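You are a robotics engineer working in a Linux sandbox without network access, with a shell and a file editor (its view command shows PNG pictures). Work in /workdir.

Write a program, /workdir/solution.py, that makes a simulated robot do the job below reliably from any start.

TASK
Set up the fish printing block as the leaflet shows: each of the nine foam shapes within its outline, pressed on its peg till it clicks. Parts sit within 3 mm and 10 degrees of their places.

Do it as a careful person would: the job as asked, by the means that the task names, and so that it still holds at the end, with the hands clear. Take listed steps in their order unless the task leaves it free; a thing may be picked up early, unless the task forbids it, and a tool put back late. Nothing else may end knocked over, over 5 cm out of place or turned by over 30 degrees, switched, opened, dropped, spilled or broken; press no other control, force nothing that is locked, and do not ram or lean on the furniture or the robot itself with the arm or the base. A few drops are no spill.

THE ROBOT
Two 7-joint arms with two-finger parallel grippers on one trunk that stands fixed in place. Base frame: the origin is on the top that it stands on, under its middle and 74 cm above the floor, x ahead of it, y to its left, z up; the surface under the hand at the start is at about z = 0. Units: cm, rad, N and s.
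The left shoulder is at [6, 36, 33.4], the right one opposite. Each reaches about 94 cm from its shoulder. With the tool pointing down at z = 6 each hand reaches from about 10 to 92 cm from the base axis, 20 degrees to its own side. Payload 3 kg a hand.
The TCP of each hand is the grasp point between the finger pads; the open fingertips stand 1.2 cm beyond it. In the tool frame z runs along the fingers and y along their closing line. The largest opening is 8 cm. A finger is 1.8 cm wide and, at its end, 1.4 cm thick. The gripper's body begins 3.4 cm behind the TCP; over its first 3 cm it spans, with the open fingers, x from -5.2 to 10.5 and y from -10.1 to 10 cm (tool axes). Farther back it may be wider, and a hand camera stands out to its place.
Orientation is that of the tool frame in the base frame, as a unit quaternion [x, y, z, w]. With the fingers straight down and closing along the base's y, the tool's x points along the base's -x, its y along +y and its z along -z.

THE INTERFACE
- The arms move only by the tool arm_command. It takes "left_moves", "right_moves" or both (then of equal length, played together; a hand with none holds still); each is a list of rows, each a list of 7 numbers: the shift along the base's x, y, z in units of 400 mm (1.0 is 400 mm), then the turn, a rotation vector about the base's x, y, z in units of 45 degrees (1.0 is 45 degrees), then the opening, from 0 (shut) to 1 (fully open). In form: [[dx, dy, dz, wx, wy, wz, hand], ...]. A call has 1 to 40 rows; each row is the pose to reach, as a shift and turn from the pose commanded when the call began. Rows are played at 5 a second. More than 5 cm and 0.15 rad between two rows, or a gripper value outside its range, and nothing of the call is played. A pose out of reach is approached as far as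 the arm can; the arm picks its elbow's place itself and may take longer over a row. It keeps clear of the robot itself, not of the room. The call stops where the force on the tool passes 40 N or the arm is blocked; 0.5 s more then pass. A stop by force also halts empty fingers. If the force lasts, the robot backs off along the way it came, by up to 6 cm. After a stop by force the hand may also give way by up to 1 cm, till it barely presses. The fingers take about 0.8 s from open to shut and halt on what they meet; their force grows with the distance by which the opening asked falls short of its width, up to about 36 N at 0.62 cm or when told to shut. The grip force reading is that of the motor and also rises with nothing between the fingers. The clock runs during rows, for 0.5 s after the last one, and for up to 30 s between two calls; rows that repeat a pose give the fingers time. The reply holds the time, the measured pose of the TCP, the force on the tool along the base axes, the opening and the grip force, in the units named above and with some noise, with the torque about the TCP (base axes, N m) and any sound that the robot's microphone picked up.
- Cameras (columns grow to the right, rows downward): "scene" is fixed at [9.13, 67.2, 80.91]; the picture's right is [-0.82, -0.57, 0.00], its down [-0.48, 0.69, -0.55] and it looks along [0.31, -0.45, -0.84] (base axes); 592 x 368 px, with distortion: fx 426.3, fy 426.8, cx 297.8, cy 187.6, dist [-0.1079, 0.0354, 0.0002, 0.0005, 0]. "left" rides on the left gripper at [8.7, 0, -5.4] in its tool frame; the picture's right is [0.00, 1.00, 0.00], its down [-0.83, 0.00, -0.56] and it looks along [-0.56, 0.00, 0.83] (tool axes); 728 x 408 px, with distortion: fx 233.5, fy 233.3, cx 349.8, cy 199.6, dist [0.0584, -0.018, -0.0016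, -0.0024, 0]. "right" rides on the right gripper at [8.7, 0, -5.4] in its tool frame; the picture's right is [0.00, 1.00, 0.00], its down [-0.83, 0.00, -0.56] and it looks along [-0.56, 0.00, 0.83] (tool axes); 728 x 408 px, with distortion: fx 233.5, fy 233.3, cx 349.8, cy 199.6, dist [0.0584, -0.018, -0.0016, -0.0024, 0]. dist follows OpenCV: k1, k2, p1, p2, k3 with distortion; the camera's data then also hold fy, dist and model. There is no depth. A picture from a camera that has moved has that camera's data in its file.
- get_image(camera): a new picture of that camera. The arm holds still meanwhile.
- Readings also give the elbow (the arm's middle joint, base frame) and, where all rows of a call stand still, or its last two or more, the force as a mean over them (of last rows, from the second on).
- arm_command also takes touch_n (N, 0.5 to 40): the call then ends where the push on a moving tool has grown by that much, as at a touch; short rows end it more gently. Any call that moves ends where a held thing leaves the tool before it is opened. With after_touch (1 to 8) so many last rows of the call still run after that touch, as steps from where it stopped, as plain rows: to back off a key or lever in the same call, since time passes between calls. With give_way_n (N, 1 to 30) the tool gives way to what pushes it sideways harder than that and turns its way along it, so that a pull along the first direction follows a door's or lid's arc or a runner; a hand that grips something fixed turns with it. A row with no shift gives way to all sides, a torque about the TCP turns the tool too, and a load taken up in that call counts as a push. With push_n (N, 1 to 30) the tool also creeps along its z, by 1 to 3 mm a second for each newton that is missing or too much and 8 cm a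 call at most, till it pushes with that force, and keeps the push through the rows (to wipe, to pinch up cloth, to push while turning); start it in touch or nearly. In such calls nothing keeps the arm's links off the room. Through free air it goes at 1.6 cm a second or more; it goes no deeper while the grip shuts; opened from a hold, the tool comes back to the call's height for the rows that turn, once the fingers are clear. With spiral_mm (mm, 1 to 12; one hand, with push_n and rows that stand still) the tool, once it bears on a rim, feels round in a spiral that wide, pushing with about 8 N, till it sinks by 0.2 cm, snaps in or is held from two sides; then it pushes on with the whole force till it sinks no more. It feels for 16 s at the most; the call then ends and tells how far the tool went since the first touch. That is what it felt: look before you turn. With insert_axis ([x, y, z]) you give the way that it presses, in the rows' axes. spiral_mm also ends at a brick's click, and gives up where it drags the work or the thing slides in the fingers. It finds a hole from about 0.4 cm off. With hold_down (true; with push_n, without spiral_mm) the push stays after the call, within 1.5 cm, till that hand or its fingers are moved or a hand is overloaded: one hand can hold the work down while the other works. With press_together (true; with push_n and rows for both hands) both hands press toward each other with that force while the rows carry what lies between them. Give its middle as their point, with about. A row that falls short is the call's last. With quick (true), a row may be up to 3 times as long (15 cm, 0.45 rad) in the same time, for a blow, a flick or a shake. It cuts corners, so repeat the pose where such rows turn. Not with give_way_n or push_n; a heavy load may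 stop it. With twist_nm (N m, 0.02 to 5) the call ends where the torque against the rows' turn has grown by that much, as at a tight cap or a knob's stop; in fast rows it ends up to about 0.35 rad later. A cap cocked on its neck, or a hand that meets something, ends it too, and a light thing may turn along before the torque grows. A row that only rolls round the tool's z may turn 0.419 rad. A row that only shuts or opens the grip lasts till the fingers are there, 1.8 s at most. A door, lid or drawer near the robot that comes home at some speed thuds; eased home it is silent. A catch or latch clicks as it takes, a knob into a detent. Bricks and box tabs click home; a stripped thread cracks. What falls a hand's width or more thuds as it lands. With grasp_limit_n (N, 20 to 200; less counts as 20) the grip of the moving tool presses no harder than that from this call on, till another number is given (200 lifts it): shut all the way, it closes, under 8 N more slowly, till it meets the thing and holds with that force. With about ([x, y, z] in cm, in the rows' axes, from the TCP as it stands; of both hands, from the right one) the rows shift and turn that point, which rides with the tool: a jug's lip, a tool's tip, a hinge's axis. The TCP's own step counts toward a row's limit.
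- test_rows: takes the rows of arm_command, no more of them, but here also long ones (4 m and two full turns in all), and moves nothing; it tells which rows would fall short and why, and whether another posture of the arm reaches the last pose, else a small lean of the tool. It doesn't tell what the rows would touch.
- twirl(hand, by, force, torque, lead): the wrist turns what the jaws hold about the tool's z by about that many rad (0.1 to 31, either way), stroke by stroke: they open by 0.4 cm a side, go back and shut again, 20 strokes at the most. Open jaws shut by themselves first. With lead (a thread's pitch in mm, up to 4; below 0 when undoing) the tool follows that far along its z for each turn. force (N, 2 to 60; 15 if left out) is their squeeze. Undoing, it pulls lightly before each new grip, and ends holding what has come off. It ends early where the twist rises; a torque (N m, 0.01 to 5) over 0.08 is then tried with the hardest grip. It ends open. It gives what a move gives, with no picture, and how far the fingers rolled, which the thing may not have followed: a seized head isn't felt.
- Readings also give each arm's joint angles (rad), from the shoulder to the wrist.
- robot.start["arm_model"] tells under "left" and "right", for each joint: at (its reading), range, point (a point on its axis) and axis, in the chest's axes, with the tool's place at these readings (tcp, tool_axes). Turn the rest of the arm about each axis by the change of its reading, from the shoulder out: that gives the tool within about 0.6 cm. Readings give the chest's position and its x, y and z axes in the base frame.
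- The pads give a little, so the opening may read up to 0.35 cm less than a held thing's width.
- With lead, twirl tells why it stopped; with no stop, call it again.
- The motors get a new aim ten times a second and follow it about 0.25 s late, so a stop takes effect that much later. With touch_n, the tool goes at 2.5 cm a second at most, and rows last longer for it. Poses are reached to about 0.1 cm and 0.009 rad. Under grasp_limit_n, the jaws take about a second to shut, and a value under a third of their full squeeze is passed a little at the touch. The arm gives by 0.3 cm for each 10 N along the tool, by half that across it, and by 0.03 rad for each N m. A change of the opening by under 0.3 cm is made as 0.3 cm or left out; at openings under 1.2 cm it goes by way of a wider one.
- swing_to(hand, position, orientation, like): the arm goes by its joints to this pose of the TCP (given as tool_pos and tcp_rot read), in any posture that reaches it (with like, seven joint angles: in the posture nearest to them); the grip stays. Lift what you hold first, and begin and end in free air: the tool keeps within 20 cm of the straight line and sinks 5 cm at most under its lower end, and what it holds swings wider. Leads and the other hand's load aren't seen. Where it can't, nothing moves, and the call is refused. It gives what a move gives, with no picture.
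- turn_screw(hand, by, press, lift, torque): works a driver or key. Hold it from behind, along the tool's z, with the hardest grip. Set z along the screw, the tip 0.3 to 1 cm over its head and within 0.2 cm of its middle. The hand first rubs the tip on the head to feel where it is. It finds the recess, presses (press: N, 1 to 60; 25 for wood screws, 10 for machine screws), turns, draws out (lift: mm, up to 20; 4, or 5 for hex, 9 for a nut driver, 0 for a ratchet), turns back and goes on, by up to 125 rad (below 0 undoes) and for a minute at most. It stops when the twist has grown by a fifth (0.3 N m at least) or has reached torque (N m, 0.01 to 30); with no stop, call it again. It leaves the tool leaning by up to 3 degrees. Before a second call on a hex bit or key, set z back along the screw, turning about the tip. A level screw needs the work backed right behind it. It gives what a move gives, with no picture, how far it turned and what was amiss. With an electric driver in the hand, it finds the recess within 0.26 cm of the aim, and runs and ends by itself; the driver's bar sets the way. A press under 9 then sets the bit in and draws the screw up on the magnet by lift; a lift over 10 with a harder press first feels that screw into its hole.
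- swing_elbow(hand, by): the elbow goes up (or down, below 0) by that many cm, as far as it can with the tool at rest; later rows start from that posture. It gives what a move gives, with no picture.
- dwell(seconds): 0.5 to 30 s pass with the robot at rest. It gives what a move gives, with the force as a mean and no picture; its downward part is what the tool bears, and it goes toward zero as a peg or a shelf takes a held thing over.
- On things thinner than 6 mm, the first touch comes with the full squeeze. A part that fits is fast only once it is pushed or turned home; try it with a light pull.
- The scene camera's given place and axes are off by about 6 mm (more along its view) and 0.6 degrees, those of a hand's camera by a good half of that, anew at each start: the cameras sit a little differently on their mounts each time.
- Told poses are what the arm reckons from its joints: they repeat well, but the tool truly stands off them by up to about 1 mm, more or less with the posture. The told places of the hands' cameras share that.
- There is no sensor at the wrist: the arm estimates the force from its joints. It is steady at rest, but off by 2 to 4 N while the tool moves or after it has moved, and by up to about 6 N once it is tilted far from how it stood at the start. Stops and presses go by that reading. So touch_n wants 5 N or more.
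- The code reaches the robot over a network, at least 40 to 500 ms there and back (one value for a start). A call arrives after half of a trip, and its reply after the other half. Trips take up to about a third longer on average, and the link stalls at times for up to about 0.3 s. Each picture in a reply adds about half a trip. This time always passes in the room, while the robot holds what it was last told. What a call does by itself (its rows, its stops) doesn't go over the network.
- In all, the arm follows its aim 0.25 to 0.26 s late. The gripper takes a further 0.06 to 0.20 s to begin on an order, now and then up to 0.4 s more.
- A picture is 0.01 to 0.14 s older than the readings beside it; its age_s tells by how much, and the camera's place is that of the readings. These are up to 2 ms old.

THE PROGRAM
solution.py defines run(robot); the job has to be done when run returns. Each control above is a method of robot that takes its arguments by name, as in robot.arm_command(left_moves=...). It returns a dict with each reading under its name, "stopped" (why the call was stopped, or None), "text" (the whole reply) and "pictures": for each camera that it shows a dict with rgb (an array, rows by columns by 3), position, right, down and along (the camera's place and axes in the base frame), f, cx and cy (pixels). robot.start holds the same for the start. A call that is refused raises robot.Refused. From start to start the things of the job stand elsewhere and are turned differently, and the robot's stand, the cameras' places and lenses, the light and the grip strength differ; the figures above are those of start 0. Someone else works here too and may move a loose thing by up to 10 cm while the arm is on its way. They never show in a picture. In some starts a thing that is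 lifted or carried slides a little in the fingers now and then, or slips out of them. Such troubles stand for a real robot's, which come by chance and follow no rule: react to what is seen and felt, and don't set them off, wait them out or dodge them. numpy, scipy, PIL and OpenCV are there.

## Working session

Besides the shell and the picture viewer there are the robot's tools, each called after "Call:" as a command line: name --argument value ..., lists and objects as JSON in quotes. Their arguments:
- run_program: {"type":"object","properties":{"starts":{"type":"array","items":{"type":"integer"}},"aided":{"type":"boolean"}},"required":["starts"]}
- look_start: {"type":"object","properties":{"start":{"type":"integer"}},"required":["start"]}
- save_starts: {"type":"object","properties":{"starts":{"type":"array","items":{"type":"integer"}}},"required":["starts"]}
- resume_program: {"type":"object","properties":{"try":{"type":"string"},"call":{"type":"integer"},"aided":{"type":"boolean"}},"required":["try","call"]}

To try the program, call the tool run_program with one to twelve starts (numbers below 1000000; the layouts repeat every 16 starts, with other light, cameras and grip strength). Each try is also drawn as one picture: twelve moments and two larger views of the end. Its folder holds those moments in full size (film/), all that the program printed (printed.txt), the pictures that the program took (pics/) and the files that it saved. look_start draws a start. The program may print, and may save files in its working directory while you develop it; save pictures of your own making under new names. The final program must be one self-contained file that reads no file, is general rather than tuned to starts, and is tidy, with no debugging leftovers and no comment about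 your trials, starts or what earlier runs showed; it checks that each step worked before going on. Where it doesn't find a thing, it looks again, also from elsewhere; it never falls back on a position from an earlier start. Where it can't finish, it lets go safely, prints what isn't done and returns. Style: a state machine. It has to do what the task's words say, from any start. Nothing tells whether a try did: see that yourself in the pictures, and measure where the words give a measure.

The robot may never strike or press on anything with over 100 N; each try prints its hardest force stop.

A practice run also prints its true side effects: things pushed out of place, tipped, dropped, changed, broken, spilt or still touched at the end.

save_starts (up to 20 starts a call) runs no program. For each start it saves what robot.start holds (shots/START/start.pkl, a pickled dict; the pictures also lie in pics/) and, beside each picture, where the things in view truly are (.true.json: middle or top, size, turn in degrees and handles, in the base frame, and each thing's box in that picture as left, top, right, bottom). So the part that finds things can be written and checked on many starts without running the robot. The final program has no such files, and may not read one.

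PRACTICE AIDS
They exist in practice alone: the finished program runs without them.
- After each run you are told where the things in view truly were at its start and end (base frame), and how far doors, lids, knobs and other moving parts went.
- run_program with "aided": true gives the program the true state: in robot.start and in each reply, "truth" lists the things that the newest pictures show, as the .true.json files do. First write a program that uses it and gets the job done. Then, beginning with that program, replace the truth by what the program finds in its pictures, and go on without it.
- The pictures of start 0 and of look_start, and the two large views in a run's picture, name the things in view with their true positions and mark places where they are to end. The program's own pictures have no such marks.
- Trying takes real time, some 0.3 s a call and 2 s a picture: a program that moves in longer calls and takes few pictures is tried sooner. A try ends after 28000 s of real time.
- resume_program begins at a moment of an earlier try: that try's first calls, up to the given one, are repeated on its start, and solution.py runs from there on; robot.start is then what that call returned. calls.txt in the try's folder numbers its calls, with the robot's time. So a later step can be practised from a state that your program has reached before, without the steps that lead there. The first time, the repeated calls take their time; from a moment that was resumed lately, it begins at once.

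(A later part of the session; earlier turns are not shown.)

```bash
        self.arms = [Arm(self.link, side) for side in ("left", "right")]
        self.table = Table(self.arms)
        self.arm = self.arms[0]
        self.views = {arm: [] for arm in self.arms}
        self.to_do = list(PLACES)
        self.effort = 0
        self.inspections = 0
        self.plan = None
        self.held = None
        self.goal = None
        self.nudges = []

    def run(self):
        state = self.clear_hands
        while state:
            self.state_name = state.__name__  # DEV
            self.note(state.__name__)  # DEV
            try:
                state = state()
            except Setback as setback:
                self.note(f"Setback in {state.__name__}: {setback}")
                self.effort += 1
                state = self.recover if self.effort < 2 * MOST_EFFORT and state != self.finish else None
        missing = [place.shape.name for place in PLACES if place not in self.table.covered]
        self.note("Not done: " + ", ".join(missing) if missing else "All nine shapes are pressed home.")

    def note(self, text):
        print(f"{self.link.readings['t']:6.1f} s  {text}")

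    @property
    def place(self):
        return self.to_do[0]

    @property
    def held_part(self):
        return Part(self.plan.part.shape, self.arm.pose @ self.held, sure=False)

    # Moving about

    @staticmethod
    def checked(reply):
        if reply["stopped"]:
            raise Setback(reply["stopped"])
        return reply

    def reach(self, tool, **options):
        """Moves in a straight line, and makes sure that the tool arrives."""
        self.checked(self.arm.move(tool, **options))
        if not self.arm.is_at(tool):
            raise Setback("the arm fell short")

    def swing(self, end):
        """Swings to a posture in short legs. Gives whether the robot took the last one."""
        legs = int(np.max(np.abs(end - self.arm.joints) / (1.2, 1.0, 1.2, 1.0, 1.2, 1.2, 2.5))) + 1
        for joints in np.linspace(self.arm.joints, end, legs + 1)[1:]:
            try:
                taken = self.checked(self.arm.swing(joints))
            except Refusal:
                taken = None
        return taken is not None

    def travel(self, goal):
        for roundabout in (False, True, True):
            route = self.table.route(self.arm, goal, roundabout)
            if route and all(self.swing(end) for end in route):
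                return
        raise Setback("no free way")

    def travel_over(self, stance, move):
        """Goes above a stance, and keeps in mind if it cannot."""
        try:
            move(stance.above)
        except Setback:
            if self.held is None or self.arm.opening > 1.0:
                self.arm.unreached.append(stance.tool)
            raise

    def level_way(self, goal, height):
        """Poses for a level carry at that height to under a posture's pose, or None if the way is not free."""
        arm = self.arm
        way = np.linspace(arm.joints, goal, 121)
        poses = arm.chain.forward(way)[0]
        poses[:, :2, 3] += np.linspace(arm.pose[:2, 3] - poses[0, :2, 3], np.zeros(2), len(way))
        poses[:, 2, 3] = height
        postures = [arm.chain.follow(joints, pose) for joints, pose in zip(way[::6], poses[::6])]
        if any(joints is None for joints in postures) or np.ptp(poses[:, 2, :3], axis=0).max() > 0.25:
            return None
        clearances = self.table.clearance(arm, np.array(postures))
        if clearances.min() < min(2.0, clearances[0] - 0.3, clearances[-1] - 0.3):
            return None
        steps = [max(np.linalg.norm(b[:3, 3] - a[:3, 3]) / 3.0, np.linalg.norm(turn_of(inverse(a) @ b)) / 0.1)
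                 for a, b in zip(poses, poses[1:])]
        return poses[np.r_[np.searchsorted(np.cumsum(steps), np.arange(1, sum(steps))) + 1, len(way) - 1]]

    def lift(self):
        """Raises the held part just clear of all that is on the table."""
        part = self.held_part
        tops = [top + 1.0 for _, top in self.table.loose_prisms()]
        self.checked(self.arm.rise(max([self.table.level + CARRY_HEIGHT] + tops) - part.shape.lowest(part.pose)))

    def glide(self, goal):
        """Carries a part low and level to under a posture's pose where the way allows it; else swings there."""
        arm = self.arm
        rows = self.level_way(goal, arm.pose[2, 3])
        if rows is not None:
            for stretch in np.array_split(rows, len(rows) // 22 + 1):
                self.checked(arm.play([arm.twist_to(pose) for pose in stretch]))
                if not arm.is_at(stretch[-1], 1.0, 0.05):
                    break
            if arm.is_at(rows[-1]) and np.abs(arm.joints - goal).max() < 0.8:
                return
        self.note("no glide" if rows is None else "glide fell short")  # DEV
        self.checked(arm.rise(SWING_HEIGHT - arm.pose[2, 3]))
        self.travel(goal)

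    def park(self):
        if np.abs(self.arm.joints - self.arm.rest).max() > 0.3:
            self.travel(self.arm.rest)

    def use(self, arm):
        if arm is not self.arm:
            self.park()
            self.arm = arm
        if self.table.block is not None:
            self.table.block[2, 3] = arm.level + BOARD_HEIGHT

    def arms_for(self, point):
        """The arms that may go to look at a point, the better one first."""
        if self.held is not None:
            return [self.arm]
        return sorted(self.arms, key=lambda arm: abs(np.linalg.norm(point[:2] - arm.chain.shoulder[:2]) - 48)
                      - 15 * (arm is self.arm))

    # Looking

    def look_at(self, point, distance, yaw=0, tilt=34):
        """A picture of a point from about the given side, or None if the arm cannot look there."""
        away = unit(np.r_[point[:2] - self.arm.chain.shoulder[:2], 0])
        for shift, turn in ((0, 0), (0, 25), (0, -25), (4, 0), (-4, 0), (4, 30), (4, -30), (8, 0), (-8, 0), (14, 0)):
            tool = viewing_pose(point + shift * away, distance, np.radians(yaw + turn), np.radians(tilt))
            stance = self.table.stance(self.arm, tool)
            if stance and stance.cost < 2.5 and self.table.route(self.arm, stance.joints):
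                self.travel_over(stance, self.travel)
                return self.arm.look()
        return None

    def overview(self, spot, distance, tilt):
        return self.look_at(np.array([spot[0], spot[1] * self.arm.outward, 0.0]), distance, tilt=tilt)

    def track_block(self, view):
        """The block's pose if it shows near where it was, else None."""
        marks = BlockMarks(self.table.covered)
        pose = marks.track(view, self.table.block, BLOCK_DRIFT)
        return marks.track(view, marks.search(view, self.table.block, 1.5)[1], BLOCK_DRIFT) if pose is None else pose

    def lock_on_block(self, view, rough):
        """The block's pose from a rough one that may be a half turn off, or None."""
        marks = BlockMarks(self.table.covered)
        _, pose = max((marks.search(view, rough @ flat_pose(yaw=turn), 2.0) for turn in (0, np.pi)),
                      key=lambda result: result[0])
        return marks.track(view, pose, BLOCK_DRIFT if self.arm.calibrated else BLOCK_UNKNOWN)

    def measure_held(self, view):
        """Measures how the part sits in the hand. Gives whether it shows there."""
        part = self.held_part
        share, pose = best_fit([view], part.shape, [raised(part.pose, -slide) for slide in (0, 0.3, 0.6)], FREE)
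        self.note(f"held: share {share:.2f} {(inverse(part.pose) @ pose)[:3, 3].round(2)} {np.degrees(turn_of(inverse(part.pose) @ pose)).round(1)}")  # DEV
        if share > 0.4:
            self.held = inverse(self.arm.pose) @ pose
        return share > 0.4

    def sits_well(self):
        return poses_agree(self.plan.part.shape.turned_like(self.held, inverse(self.plan.grip.tool)),
                           inverse(self.plan.grip.tool), 0.9, 0.2)

    def off_place(self, pose, place):
        """A shape's pose as seen from its place on the block."""
        return place.shape.turned_like(inverse(self.table.block @ place.pose) @ pose, np.eye(4))

    def is_on_peg(self, pose, place):
        off = self.off_place(pose, place)
        return np.linalg.norm(off[:2, 3]) < 0.35 and off[2, 3] < PEG_HEIGHT - 0.15 and np.linalg.norm(turn_of(off)) < 0.2

    # States: getting ready

    def clear_hands(self):
        for arm in self.arms:
            arm.move(raised(flat_pose(-3) @ arm.pose, max(LEAFLET_HEIGHT + 11 - arm.pose[2, 3], 0)))
        return self.survey

    def survey(self):
        for viewpoints in [SURVEY_VIEWS] + [[viewpoint] for viewpoint in FURTHER_VIEWS]:
            for arm in self.arms[::-1]:
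                self.use(arm)
                self.views[arm] += filter(None, (self.overview(*viewpoint) for viewpoint in viewpoints))
            views = [view for arm in self.arms[::-1] for view in self.views[arm]]
            self.table.leaflet = find_leaflet([view for view in views if view.pose[0, 2] > 0.3])
            block = next((pose for pose in map(find_block, views[::-1]) if pose is not None), None)
            if self.table.leaflet is not None and block is not None:
                self.table.block = block
                for arm in self.arms:
                    arm.table_tint = np.mean([view.table_tint for view in self.views[arm]], axis=0)
                return self.calibrate
        self.note("The block or the leaflet was not found.")
        return self.finish

    def calibrate(self):
        """Fits a hand camera's mount to pictures of the block from several sides."""
        arm = next((arm for arm in [self.arm] + self.arms if not arm.calibrated), None)
        if arm is None:
            return self.choose
        self.use(arm)
        views, poses = [], []
        for count, viewpoint in enumerate(CALIBRATION_VIEWS, 1):
            view = self.look_at(self.table.block[:3, 3], *viewpoint)
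            pose = self.lock_on_block(view, self.table.block) if view else None
            if pose is not None:
                views.append(view)
                poses.append(pose)
            if len(views) < count - 1:
                raise Setback("the block does not show where it was")
        mount, block, misfit = calibrate(views, poses, BlockMarks(), arm.mount)
        self.note(f"mount {(inverse(arm.mount) @ mount)[:3, 3].round(2)} level {block[2, 3] - BOARD_HEIGHT:.2f} misfit {misfit:.2f} views {len(views)}")  # DEV
        if misfit > 0.7:
            raise Setback("the pictures of the block do not agree")
        arm.mount, arm.level, arm.calibrated, self.table.block = mount, block[2, 3] - BOARD_HEIGHT, True, block
        for view in self.views[arm] + views:
            view.pose = view.tool @ mount
            self.table.observe(view)
        return self.calibrate

    def locate(self):
        """Finds the block anew, from far and then from near."""
        last = self.table.block[:3, 3]
        for arm in self.arms_for(last):
            self.use(arm)
            for shift, distance in (((0, 0), 38), ((0, 12), 46), ((0, -12), 46), ((8, 0), 50)):
                far = self.look_at(last + (*shift, 0), distance)
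                rough = find_block(far) if far else None
                near = self.look_at(rough[:3, 3], *CALIBRATION_VIEWS[0]) if rough is not None else None
                pose = self.lock_on_block(near, raised(rough, arm.level)) if near else None
                if pose is None:
                    continue
                self.note(f"block found {(inverse(self.table.block) @ pose)[:3, 3].round(2)}")  # DEV
                self.table.block = flat_pose(*pose[:2, 3], arm.level + BOARD_HEIGHT, yaw_of(pose))
                if self.held is not None:
                    return self.lay_aside
                for view in (far, near) if arm.calibrated else ():
                    self.table.observe(view)
                return self.calibrate
        raise Setback("the block is nowhere to be seen")

    # States: fetching a part

    def choose(self):
        if not self.to_do:
            return self.inspect
        self.effort += 1
        if self.effort > MOST_EFFORT:
            return self.leave_out
        parts = [part for part in self.table.loose if part.shape is self.place.shape]
        if not parts:
            return self.search
        if not all(part.sure for part in parts):
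            return self.examine
        if any(self.is_on_peg(part.pose, self.place) for part in parts):
            return self.return_to_peg
        self.plan = self.table.plan_for(parts, self.place)
        if self.plan is None:
            for part in parts:
                part.sure = False
            raise Setback(f"no way to take the {self.place.shape.name}")
        self.note(f"{self.plan.part.shape.name}: {self.plan.arm.side} aside {self.plan.aside} at {self.plan.part.pose[:3, 3].round(1)} grip {self.plan.grip.cost:.1f} leans {np.arctan2(-self.plan.pick.tool[2, 0], -self.plan.pick.tool[2, 2]):.2f} {np.arctan2(-self.plan.put.tool[2, 0], -self.plan.put.tool[2, 2]):.2f}")  # DEV
        return self.approach

    def search(self):
        for viewpoints in (SURVEY_VIEWS[::-1], FURTHER_VIEWS):
            for arm in sorted(self.arms, key=lambda arm: arm is not self.arm):
                self.use(arm)
                for view in filter(None, (self.overview(*viewpoint) for viewpoint in viewpoints)):
                    self.table.observe(view)
                    if any(part.shape is self.place.shape for part in self.table.loose):
                        return self.choose
        self.effort += MOST_EFFORT // 2
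        raise Setback(f"the {self.place.shape.name} is nowhere to be seen")

    def examine(self):
        """Looks at a part from several sides to learn how it lies."""
        shape = self.place.shape
        part = next(part for part in self.table.loose if part.shape is shape and not part.sure)
        views, patches = [], []
        for arm, viewpoint in product(self.arms_for(part.middle), EXAMINING_VIEWS):
            if len(views) < 4 - (arm is not self.arm):
                self.use(arm)
                view = self.look_at(part.middle, *viewpoint)
                for patch, _ in sorted(self.table.patches(view, shape) if view else [],
                                       key=lambda found: np.linalg.norm(found[0].middle - view.project(part.middle)))[:1]:
                    if np.linalg.norm(patch.middle - view.project(part.middle)) < 5 * view.scale_at(part.middle):
                        views.append(view)
                        patches.append(patch)
        self.table.loose.remove(part)
        if len(views) < 2:
            raise Setback(f"the {shape.name} is no longer where it was")
        share, pose = fit_tumbled(views, shape, patches)
        self.note(f"examined: views {len(views)} share {share:.2f} at {carry(pose, shape.middle).round(2)} tilt {np.degrees(tilt_of(pose)):.0f} low {shape.lowest(pose):.2f}")  # DEV
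        if share < 0.3:
            raise Setback(f"it does not show how the {shape.name} lies")
        resting = shape.settled(pose, self.table.level)
        self.table.loose.append(Part(shape, resting if poses_agree(pose, resting, 0.3, 0.07) else pose))
        return self.choose

    def approach(self):
        """Goes above the part and measures once more where it lies."""
        plan, table, shape = self.plan, self.table, self.plan.part.shape
        self.use(plan.arm)
        self.travel_over(plan.pick, self.travel)
        if self.arm.opening < plan.opening - 0.3:
            self.arm.set_opening(FULL_OPENING)
        view = self.arm.look()
        table.loose.remove(plan.part)
        table.observe(view)
        part = min((part for part in table.loose if part.shape is shape), key=plan.part.distance, default=None)
        if part is None or part.distance(plan.part) > 3.0:
            self.note(f"The {shape.name} is no longer where it was.")
            return self.choose
        if plan.part.upright and abs(plan.part.pose[2, 3] - table.level) < 0.4:
            starts = [flat_pose(*pose[:2, 3], table.level, yaw_of(pose)) for pose in (part.pose, plan.part.pose)]
            share, pose = best_fit([view], shape, starts, LYING)
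            part.sure = share > 0.55
        else:
            share, pose = fit_edges([view], shape, plan.part.pose, FREE)
            part.sure = share > 0.3 and poses_agree(pose, plan.part.pose, 0.8, 0.25)
            pose = plan.part.pose
        part.sure &= socket_doubt(view, shape, pose) < 0.6
        self.note(f"lying: sure {part.sure} share {share:.2f} socket {socket_doubt(view, shape, pose):.2f}")  # DEV
        if not part.sure:
            return self.choose
        part.pose = pose @ inverse(shape.turned_like(inverse(pose) @ plan.pick.tool @ inverse(plan.grip.tool), np.eye(4))) @ inverse(pose) @ plan.pick.tool @ inverse(plan.grip.tool) if False else shape.turned_like(pose, plan.pick.tool @ inverse(plan.grip.tool))
        tool = part.pose @ plan.grip.tool
        plan.opening, room = table.opening_for(part, plan.grip, tool)
        joints = self.arm.chain.follow(plan.pick.joints, tool)
        if not poses_agree(tool, plan.pick.tool, 2.0, 0.3) or room < 0.1 or joints is None or table.clearance(self.arm, joints) < 0:
            return self.choose
        plan.part, plan.pick.tool = part, tool
        return self.grasp

    def grasp(self):
        arm, plan = self.arm, self.plan
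        top = carry(plan.part.pose, plan.part.shape.corners)[:, 2].max()
        arm.asked_opening = plan.opening
        self.reach(raised(plan.pick.tool, max(top + 3.0 - plan.pick.tool[2, 3], 3.0)))
        plan.part.sure = False
        self.reach(plan.pick.tool, step=0.8, touch_n=10)
        arm.set_opening(0.0)
        if not (plan.grip.width - 0.5 if plan.grip.firm else 1.2) < arm.opening < plan.grip.width + 0.5:
            raise Setback(f"the fingers shut to {arm.opening:.1f} cm, not {plan.grip.width:.1f}")
        self.held = inverse(arm.pose) @ plan.part.pose
        self.table.loose.remove(plan.part)
        self.nudges = list(NUDGES)
        return self.carry

    def carry(self):
        self.lift()
        self.travel_over(self.plan.put, self.glide)
        return self.set_down if self.plan.aside else self.align

    def set_down(self):
        arm, tool = self.arm, self.plan.put.tool
        for _ in range(3):
            if arm.pose[2, 3] > tool[2, 3] + 0.8 and arm.opening > 1.0:
                arm.move(tool, step=0.5, touch_n=7)
        return self.let_go

    def let_go(self):
        part = self.held_part
        self.arm.set_opening(min(self.arm.opening + 1.0, FULL_OPENING))
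        self.held = None
        part.pose = part.shape.settled(part.pose, self.table.level)
        part.sure = part.upright
        self.table.loose.append(part)
        self.checked(self.arm.rise(PICK_HOVER))
        return self.choose

    # States: fitting a part

    def tool_over_peg(self, height):
        return raised(self.goal, height) @ inverse(self.held)

    def align(self):
        """Brings the socket over the peg, by pictures that show both the part and the block."""
        arm = self.arm
        for _ in range(4):
            view = arm.look()
            if not self.measure_held(view) or not self.sits_well():
                raise Setback("the part has slid too far in the fingers")
            block = self.track_block(view)
            if block is None:
                self.note("The block is no longer where it was.")
                self.checked(arm.rise(SWING_HEIGHT - arm.pose[2, 3]))
                return self.locate
            self.note(f"block moved {(inverse(self.table.block) @ block)[:3, 3].round(2)}")  # DEV
            self.table.block = flat_pose(*block[:3, 3], yaw_of(block))
            self.goal = self.place.shape.turned_like(self.table.block @ self.place.pose, self.held_part.pose)
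            tool = self.tool_over_peg(THICKNESS + 0.5)
            if arm.is_at(raised(tool, 0.5), 0.7, 0.04):
                return self.lower
            self.reach(raised(tool, 0.5))
        raise Setback("the part does not come to rest over its peg")

    def lower(self):
        arm = self.arm
        nudge = flat_pose(*arm.pose[:2, :2] @ self.nudges.pop(0))
        self.reach(nudge @ self.tool_over_peg(THICKNESS + 0.5))
        self.reach(nudge @ self.tool_over_peg(PEG_HEIGHT + 0.4), step=0.5)
        self.checked(arm.move(nudge @ self.tool_over_peg(RELEASE_HEIGHT), step=0.15))
        gap = self.held_part.pose[2, 3] - self.goal[2, 3]
        self.note(f"lowered {(inverse(self.goal) @ self.held_part.pose)[:3, 3].round(2)} push {arm.push:.1f}")  # DEV
        if gap > PEG_HEIGHT - 0.08:
            if not self.nudges:
                raise Setback("the part does not go on its peg")
            self.reach(raised(arm.pose, THICKNESS + 1.0 - gap), step=1.0)
            return self.align
        arm.set_opening(arm.opening + RELEASE_OPENING)
        self.table.loose.append(self.held_part)
        self.held = None
        self.reach(raised(arm.pose, 2.0), step=1.0)
        arm.asked_opening = FULL_OPENING
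        self.reach(raised(arm.pose, 4.0))
        return self.check_seat

    def return_to_peg(self):
        """Goes above a part that already sits on its peg."""
        options = [(cost, arm, put) for arm, grip in product(self.arms, firm_grips(self.place.shape))
                   for cost, put in self.table.puts(arm, self.place, grip)]
        if not options:
            raise Setback("no way to the peg")
        _, arm, put = min(options, key=lambda option: option[0] + (option[1] is not self.arm))
        self.use(arm)
        self.travel_over(put, self.travel)
        arm.set_opening(FULL_OPENING)
        return self.check_seat

    def check_seat(self):
        view, place = self.arm.look(), self.place
        seat = self.table.block @ place.pose
        part = min((part for part in self.table.loose if part.shape is place.shape), key=Part(place.shape, seat).distance)
        part.sure = False
        block = self.track_block(view)
        if block is None:
            raise Setback("the block is no longer where it was")
        self.table.block = flat_pose(*block[:3, 3], yaw_of(block))
        self.goal = self.table.block @ place.pose
        share, pose = best_fit([view], place.shape, [raised(self.goal, z) for z in (0.1, 0.5, PEG_HEIGHT)], FREE)
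        off = self.off_place(pose, place)  # DEV
        self.note(f"seat: share {share:.2f} {off[:3, 3].round(2)} {np.degrees(turn_of(off)).round(1)}")  # DEV
        if share < 0.3 or not self.is_on_peg(pose, place):
            raise Setback("the part is not on its peg")
        self.plan = Plan(self.arm, part, None, 0.0, None, None)
        return self.press

    def press(self):
        """Presses on the part's top with shut fingers, step by step, till it clicks."""
        arm = self.arm
        top = tool_pose(self.goal[:3, 3] + (0, 0, THICKNESS + FINGER_REACH), yaw_of(arm.pose @ DOWN))
        arm.asked_opening = 0.0
        self.reach(raised(top, 2.0), step=0.7)
        heard = [arm.move(top, step=0.3, touch_n=10).get("heard")]
        if arm.pose[2, 3] - top[2, 3] > PEG_HEIGHT - 0.08:
            raise Setback("the part stands on top of its peg")
        for _ in range(14):
            if any(heard) or arm.push > PRESS_FORCE or self.link.readings["stopped"] and len(heard) > 1:
                break
            heard.append(arm.play([np.array([0, 0, -0.16, 0, 0, 0])]).get("heard"))
        height = arm.pose[2, 3] - top[2, 3]
        self.note(f"pressed: {heard[-1]} push {arm.push:.1f} height {height:.2f}")  # DEV
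        arm.move(raised(arm.pose, 1.5), step=0.5)
        arm.asked_opening = FULL_OPENING
        arm.rise(top[2, 3] + PUT_HOVER - arm.pose[2, 3])
        pressed_before = self.place in self.pressed
        self.pressed.append(self.place)
        if height > 0.3 or not (any(heard) or pressed_before):
            raise Setback("the part has not clicked home")
        self.table.loose.remove(self.plan.part)
        self.table.covered.append(self.to_do.pop(0))
        self.effort = 0
        return self.choose

    # States: setbacks and the end

    def recover(self):
        """Gets the hand out into the open, with the part if it still has it."""
        arm = self.arm
        if self.held is not None and arm.opening > 1.0:
            return self.lay_aside
        if arm.asked_opening == 0 and arm.opening > 1.0:
            arm.set_opening(min(arm.opening + RELEASE_OPENING, FULL_OPENING))
        self.held = None
        arm.rise(max(SWING_HEIGHT + 3 - arm.pose[2, 3], 1.0))
        arm.set_opening(FULL_OPENING)
        if self.table.block is None:
            return self.survey if self.effort < MOST_EFFORT else self.finish
        if arm.calibrated:
            self.table.observe(arm.look())
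        return self.locate if self.effort < MOST_EFFORT else self.leave_out

    def lay_aside(self):
        """Takes the held part to the bare table; failing that, lowers it where it is."""
        arm, plan = self.arm, self.plan
        self.effort += 1
        if self.effort <= MOST_EFFORT + 2:
            grip = Grip(inverse(self.held), arm.opening, 0.0)
            put = self.table.put_aside(arm, plan.part, grip, arm.joints, self.place)
            if put:
                plan.put, plan.aside = put, True
                return self.carry
        arm.move(raised(arm.pose, self.table.level - plan.part.shape.lowest(self.held_part.pose)), step=0.5, touch_n=7)
        return self.let_go

    def leave_out(self):
        if not self.to_do or not all(arm.calibrated for arm in self.arms):
            return self.finish
        self.note(f"The {self.to_do.pop(0).shape.name} is left out.")
        self.effort = 0
        return self.choose

    def inspect(self):
        """Looks over the block; a shape that is not in its outline is taken up again."""
        self.inspections += 1
        view = self.look_at(self.table.block[:3, 3], 24)
        block = self.track_block(view) if view else None
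        if block is None:
            if self.inspections > 3:
                return self.finish
            raise Setback("the block is no longer where it was")
        self.table.block = flat_pose(*block[:3, 3], yaw_of(block))
        for place in list(self.table.covered):
            share, pose = fit_edges([view], place.shape, self.table.block @ place.pose, LYING)
            off = self.off_place(pose, place)  # DEV
            self.note(f"{place.shape.name}: share {share:.2f} {off[:2, 3].round(2)} {np.degrees(yaw_of(off)):.1f}")  # DEV
            if share < 0.25 or not self.is_on_peg(pose, place):
                self.note(f"The {place.shape.name} does not show in its outline.")
                self.table.covered.remove(place)
        if self.inspections < 3:
            self.to_do = [place for place in PLACES if place not in self.table.covered]
            self.table.observe(view)
        return self.choose if self.to_do else self.finish

    def finish(self):
        self.park()


def run(robot):
    Job(robot).run()
E
python - <<'E'
import sys; sys.path.insert(0,'/workdir/dev')
from ed import edit
edit('/workdir/dev/p5_job.py',
("pose @ inverse(shape.turned_like(inverse(pose) @ plan.pick.tool @ inverse(plan.grip.tool), np.eye(4))) @ inverse(pose) @ plan.pick.tool @ inverse(plan.grip.tool) if False else shape.turned_like","shape.turned_like"),
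("        self.effort = 0\n        self.inspections = 0\n","        self.pressed = []\n        self.effort = 0\n        self.inspections = 0\n"))
edit('/workdir/dev/p1_model.py',
("        difference = wrap(yaw_of(other) - yaw_of(pose))\n","        between = inverse(pose) @ other\n        difference = np.arctan2(between[1, 0] - between[0, 1], between[0, 0] + between[1, 1])\n"))
E
sh build.sh; python -c "import main"; python -m pyflakes main.py 2>&1 | head
```

```text
python3.13: No module named pyflakes
```

```bash
cd /workdir; ls; ls dev; wc -l dev/p*.py dev/main.py; cat dev/build.sh; cat solution.py
```

```text
dev
pics
runs
shots
solution.py
start0
__pycache__
ba.pkl
ba.py
build.sh
cam0.py
col.py
data.py
ed.py
ex.py
exlib.py
he.py
held.pkl
main.py
mosaic.py
ne.py
old
p1_model.py
p2_vision.py
p3_arm.py
p4_plan.py
p5_job.py
peg.py
rec.py
replay.py
show.py
slides.py
t1.py
t10.py
t11.py
t12.py
t13.py
t14.py
t15.py
t16.py
t17.py
t18.py
t19.py
t2.py
t20.py
t21.py
t22.py
t3.py
t4.py
t5.py
t6.py
t7.py
t8.py
t9.py
wrapper.py
   244 dev/p1_model.py
   411 dev/p2_vision.py
   260 dev/p3_arm.py
   384 dev/p4_plan.py
   584 dev/p5_job.py
    20 dev/peg.py
  1883 dev/main.py
  3786 total
cd /workdir/dev; cat p[0-9]_*.py > main.py
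import sys; sys.path.insert(0, '/workdir/dev')
import main
from rec import Rec
def run(robot):
    robot=Rec(robot,False)
    try:
        robot.job=main.Job(robot); robot.job.run()
    finally: robot.save()
```

```bash
cd /workdir/dev; cat p1.py
```

```text
cat: p1.py: No such file or directory
```

```bash
cd /workdir/dev; cat p2.py
```

```text
cat: p2.py: No such file or directory
```

```bash
cd /workdir/dev; cat p1_model.py
```

```text
"""Sets up the fish printing block: nine foam shapes, each pressed on its peg in the leaflet's order.

Units are cm, rad and N. A pose is a 4 x 4 matrix. The frame of a shape has its origin under the
middle of its socket and the axes that the block has once the shape is in place.
"""
from dataclasses import dataclass
from itertools import product

import cv2
import numpy as np
from scipy.ndimage import gaussian_filter1d
from scipy.spatial.transform import Rotation

# ---------------------------------------------------------------------------------------------
# Geometry
# ---------------------------------------------------------------------------------------------


def flat_pose(x=0.0, y=0.0, z=0.0, yaw=0.0):
    c, s = np.cos(yaw), np.sin(yaw)
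    return np.array([[c, -s, 0, x], [s, c, 0, y], [0, 0, 1, z], [0, 0, 0, 1.0]])


def twist_pose(twist):
    """The pose of a shift (first three numbers) and a rotation vector (last three)."""
    pose = np.eye(4)
    pose[:3, :3] = cv2.Rodrigues(np.array(twist[3:], float))[0]
    pose[:3, 3] = twist[:3]
    return pose


def turn_of(matrix):
    return Rotation.from_matrix(matrix[:3, :3]).as_rotvec()


def inverse(pose):
    result = np.eye(4)
    result[:3, :3] = pose[:3, :3].T
    result[:3, 3] = -pose[:3, :3].T @ pose[:3, 3]
    return result


def carry(pose, points):
    return np.asarray(points, float) @ pose[:3, :3].T + pose[:3, 3]


def raised(pose, height):
    return flat_pose(z=height) @ pose


def yaw_of(pose):
    return np.arctan2(pose[1, 0], pose[0, 0])


def tilt_of(pose):
    return np.arccos(np.clip(pose[2, 2], -1, 1))


def poses_agree(first, second, shift, turn):
    between = inverse(first) @ second
    return np.linalg.norm(between[:3, 3]) < shift and np.linalg.norm(turn_of(between)) < turn


def wrap(angle, period=2 * np.pi):
    return (angle + period / 2) % period - period / 2


def at_height(points, z):
    points = np.asarray(points, float)
    return np.concatenate([points, np.full(points.shape[:-1] + (1,), z)], axis=-1)


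def unit(vectors):
    return vectors / np.maximum(np.linalg.norm(vectors, axis=-1, keepdims=True), 1e-9)


def rectangle(x0, x1, y0, y1):
    return np.array([(x0, y0), (x1, y0), (x1, y1), (x0, y1)], float)


def circle(x, y, radius, corners=24):
    angles = np.arange(corners) * 2 * np.pi / corners
    return np.c_[x + radius * np.cos(angles), y + radius * np.sin(angles)]


def outward_normals(polygon):
    along = unit(np.roll(polygon, -1, axis=0) - polygon)
    return np.c_[along[:, 1], -along[:, 0]]


def grown(polygon, margin):
    after = outward_normals(polygon)
    before = np.roll(after, 1, axis=0)
    return polygon + margin * (before + after) / (1 + (before * after).sum(1))[:, None]


def polygon_distance(polygon, points):
    """How far points lie outside a convex, anticlockwise polygon (below 0: inside)."""
    normals = outward_normals(polygon)
    return (points[..., :2] @ normals.T - (normals * polygon).sum(1)).max(-1)


def polygon_gap(first, second):
    """How far apart two convex, anticlockwise polygons are at the least (below 0: they overlap)."""
    def beyond(polygon, points):
        normals = outward_normals(polygon)
        return ((points @ normals.T).min(0) - (normals * polygon).sum(1)).max()

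    return max(beyond(first, second), beyond(second, first))


def footprint(pose, polygon):
    return carry(pose, at_height(polygon, 0.0))[:, :2]


def hull_of(points):
    """Indices of the points on their convex hull, anticlockwise."""
    return cv2.convexHull(np.float32(np.round(points[:, :2], 3)), returnPoints=False)[:, 0]


def edge_samples(polygon, spacing, inset):
    """Points along a polygon, kept off its corners, with the outward normal at each."""
    points, normals = [], []
    ends = np.roll(polygon, -1, axis=0)
    for start, end, normal in zip(polygon, ends, outward_normals(polygon)):
        length = np.linalg.norm(end - start)
        free = min(inset / length, 0.25)
        count = max(1, int(round(length * (1 - 2 * free) / spacing)))
        share = free + (1 - 2 * free) * (np.arange(count) + 0.5) / count
        points.append(start + share[:, None] * (end - start))
        normals.append(np.tile(normal, (count, 1)))
    return np.vstack(points), np.vstack(normals)


def solve(residuals, start, spread, noise, rounds=4):
    """Robust Gauss-Newton. Each unknown has a prior about 0 with the given spread (0: fixed)."""
    x = np.array(start, float)
    spread = np.asarray(spread, float)
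    free = np.flatnonzero(spread > 0)
    for _ in range(rounds):
        r = residuals(x)
        jacobian = np.array([(residuals(x + 1e-4 * np.eye(len(x))[i]) - r) / 1e-4 for i in free]).T
        scale = max(noise, 1.5 * np.median(np.abs(r)))
        weights = 1 / (1 + (r / (2 * scale)) ** 2) / scale ** 2
        prior = 1 / spread[free] ** 2
        normal = jacobian.T @ (weights[:, None] * jacobian) + np.diag(prior)
        x[free] -= np.linalg.solve(normal, jacobian.T @ (weights * r) + prior * x[free])
    return x


# ---------------------------------------------------------------------------------------------
# The printing set
# ---------------------------------------------------------------------------------------------

BOARD = rectangle(-13.5, 13.5, -8.5, 8.5)
BOARD_HEIGHT = 2.6
PEG_WIDTH, PEG_HEIGHT = 0.9, 0.8
THICKNESS = 1.7
SEAM_HEIGHT, TOP_INSET = 1.2, 0.12
LEAFLET_WIDTH, LEAFLET_DEPTH, LEAFLET_HEIGHT, LEAFLET_LEAN = 42.0, 19.3, 26.5, 0.5


@dataclass(eq=False)
class Shape:
    """A foam shape. Its tint is (log R/G, log B/G) against the table's."""
    name: str
    outline: np.ndarray
    period: float
    tint: tuple
    grips: list

    def __post_init__(self):
        self.corners = np.vstack([at_height(self.outline, 0.0), at_height(self.outline, SEAM_HEIGHT),
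                                  at_height(grown(self.outline, -TOP_INSET), THICKNESS)])
        moments = cv2.moments(np.float32(self.outline))
        self.middle = np.array([moments["m10"] / moments["m00"], moments["m01"] / moments["m00"], THICKNESS / 2])
        sides = outward_normals(self.outline)
        self.normals = np.vstack([at_height(sides, 0.0), (0, 0, -1), (0, 0, 1)])
        self.offsets = np.r_[(sides * self.outline).sum(1), 0.0, THICKNESS]
        self.turns = np.arange(0, 2 * np.pi - 0.01, self.period or np.pi / 9)

    def lowest(self, pose):
        return carry(pose, self.corners)[:, 2].min()

    def resting_face(self, pose):
        """The normal of the face that the shape falls on when it is let go in this pose."""
        downward = np.maximum(-self.normals @ pose[2, :3], 1e-6)
        return self.normals[((self.offsets - self.normals @ self.middle) / downward).argmin()]

    def settled(self, pose, level):
        """The pose in which the shape comes to rest on a surface at that level."""
        normal = pose[:3, :3] @ self.resting_face(pose)
        turn = unit(np.cross(normal, (0, 0, -1))) * np.arccos(np.clip(-normal[2], -1, 1))
        middle = flat_pose(*carry(pose, self.middle))
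        pose = middle @ twist_pose(np.r_[0, 0, 0, turn]) @ inverse(middle) @ pose
        return raised(pose, level - self.lowest(pose))

    def turned_like(self, pose, other):
        """Of the poses in which the shape looks the same, the one nearest to another."""
        between = inverse(pose) @ other
        difference = np.arctan2(between[1, 0] - between[0, 1], between[0, 0] + between[1, 1])
        return pose @ flat_pose(yaw=difference - wrap(difference, self.period) if self.period else difference)


@dataclass(eq=False)
class Place:
    """An outline on the block, with its peg."""
    shape: Shape
    peg: tuple

    def __post_init__(self):
        self.pose = flat_pose(*self.peg)
        self.outline = self.shape.outline + self.peg


def body_slice(x0, x1, peg):
    """A slice of the fish's body, whose back and belly are parabolas."""
    x = np.linspace(x0, x1, 4)
    half = 2.8 * (1 - (x / 9) ** 2)
    return np.vstack([np.c_[x, -half], np.c_[x, half][::-1]]) - (peg, 0)


def parallelogram(length, height, shear):
    return np.array([(-length - shear, -height), (length - shear, -height),
                     (length + shear, height), (-length + shear, height)]) / 2


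# A grip is (direction of the closing line in degrees, shift of the fingers across that line).
FULL, HALF = 2 * np.pi, np.pi
HEAD = Shape("head", body_slice(-8.4, -4.9, -6.2), FULL, (0.61, -0.60), [(0, 0.0), (90, -0.9)])
TAIL = Shape("tail", np.array([(-2.1, -1.2), (2.1, -2.7), (2.1, 2.7), (-2.1, 1.2)]), FULL, (0.22, 1.0),
             [(0, 0.0), (90, -1.7)])
YELLOW = Shape("yellow stripe", body_slice(-4.4, -1.7, -3.05), FULL, (-0.06, -1.24), [(90, -0.95), (0, 0.0)])
RED = Shape("red stripe", body_slice(-1.2, 1.2, 0.0), HALF, (1.0, 0.17), [(90, 0.0), (0, 0.0)])
GREEN = Shape("green stripe", body_slice(1.7, 5.6, 3.65), FULL, (-0.98, -0.46), [(90, 1.35), (0, 0.0)])
SMALL_FIN = Shape("small fin", parallelogram(2.8, 2.4, -1.2), HALF, (0.28, 0.43), [(26.6, -0.45), (90, 0.0)])
LARGE_FIN = Shape("large fin", parallelogram(4.6, 2.6, 1.4), HALF, (-1.17, 0.22), [(-28.3, 0.65), (90, 0.0)])
BUBBLE = Shape("bubble", circle(0, 0, 1.3), 0.0, (-0.72, 0.84), [(0, 0.0)])
SHAPES = [HEAD, TAIL, YELLOW, RED, GREEN, SMALL_FIN, LARGE_FIN, BUBBLE]

# In the order of the leaflet's steps.
PLACES = [Place(HEAD, (-6.2, 0.0)), Place(TAIL, (8.2, 0.0)), Place(YELLOW, (-3.05, 0.0)), Place(RED, (0.0, 0.0)),
          Place(GREEN, (3.65, 0.0)), Place(SMALL_FIN, (0.4, -4.6)), Place(LARGE_FIN, (0.4, 4.7)),
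          Place(BUBBLE, (-11.0, 3.1)), Place(BUBBLE, (-7.8, 5.8))]
```

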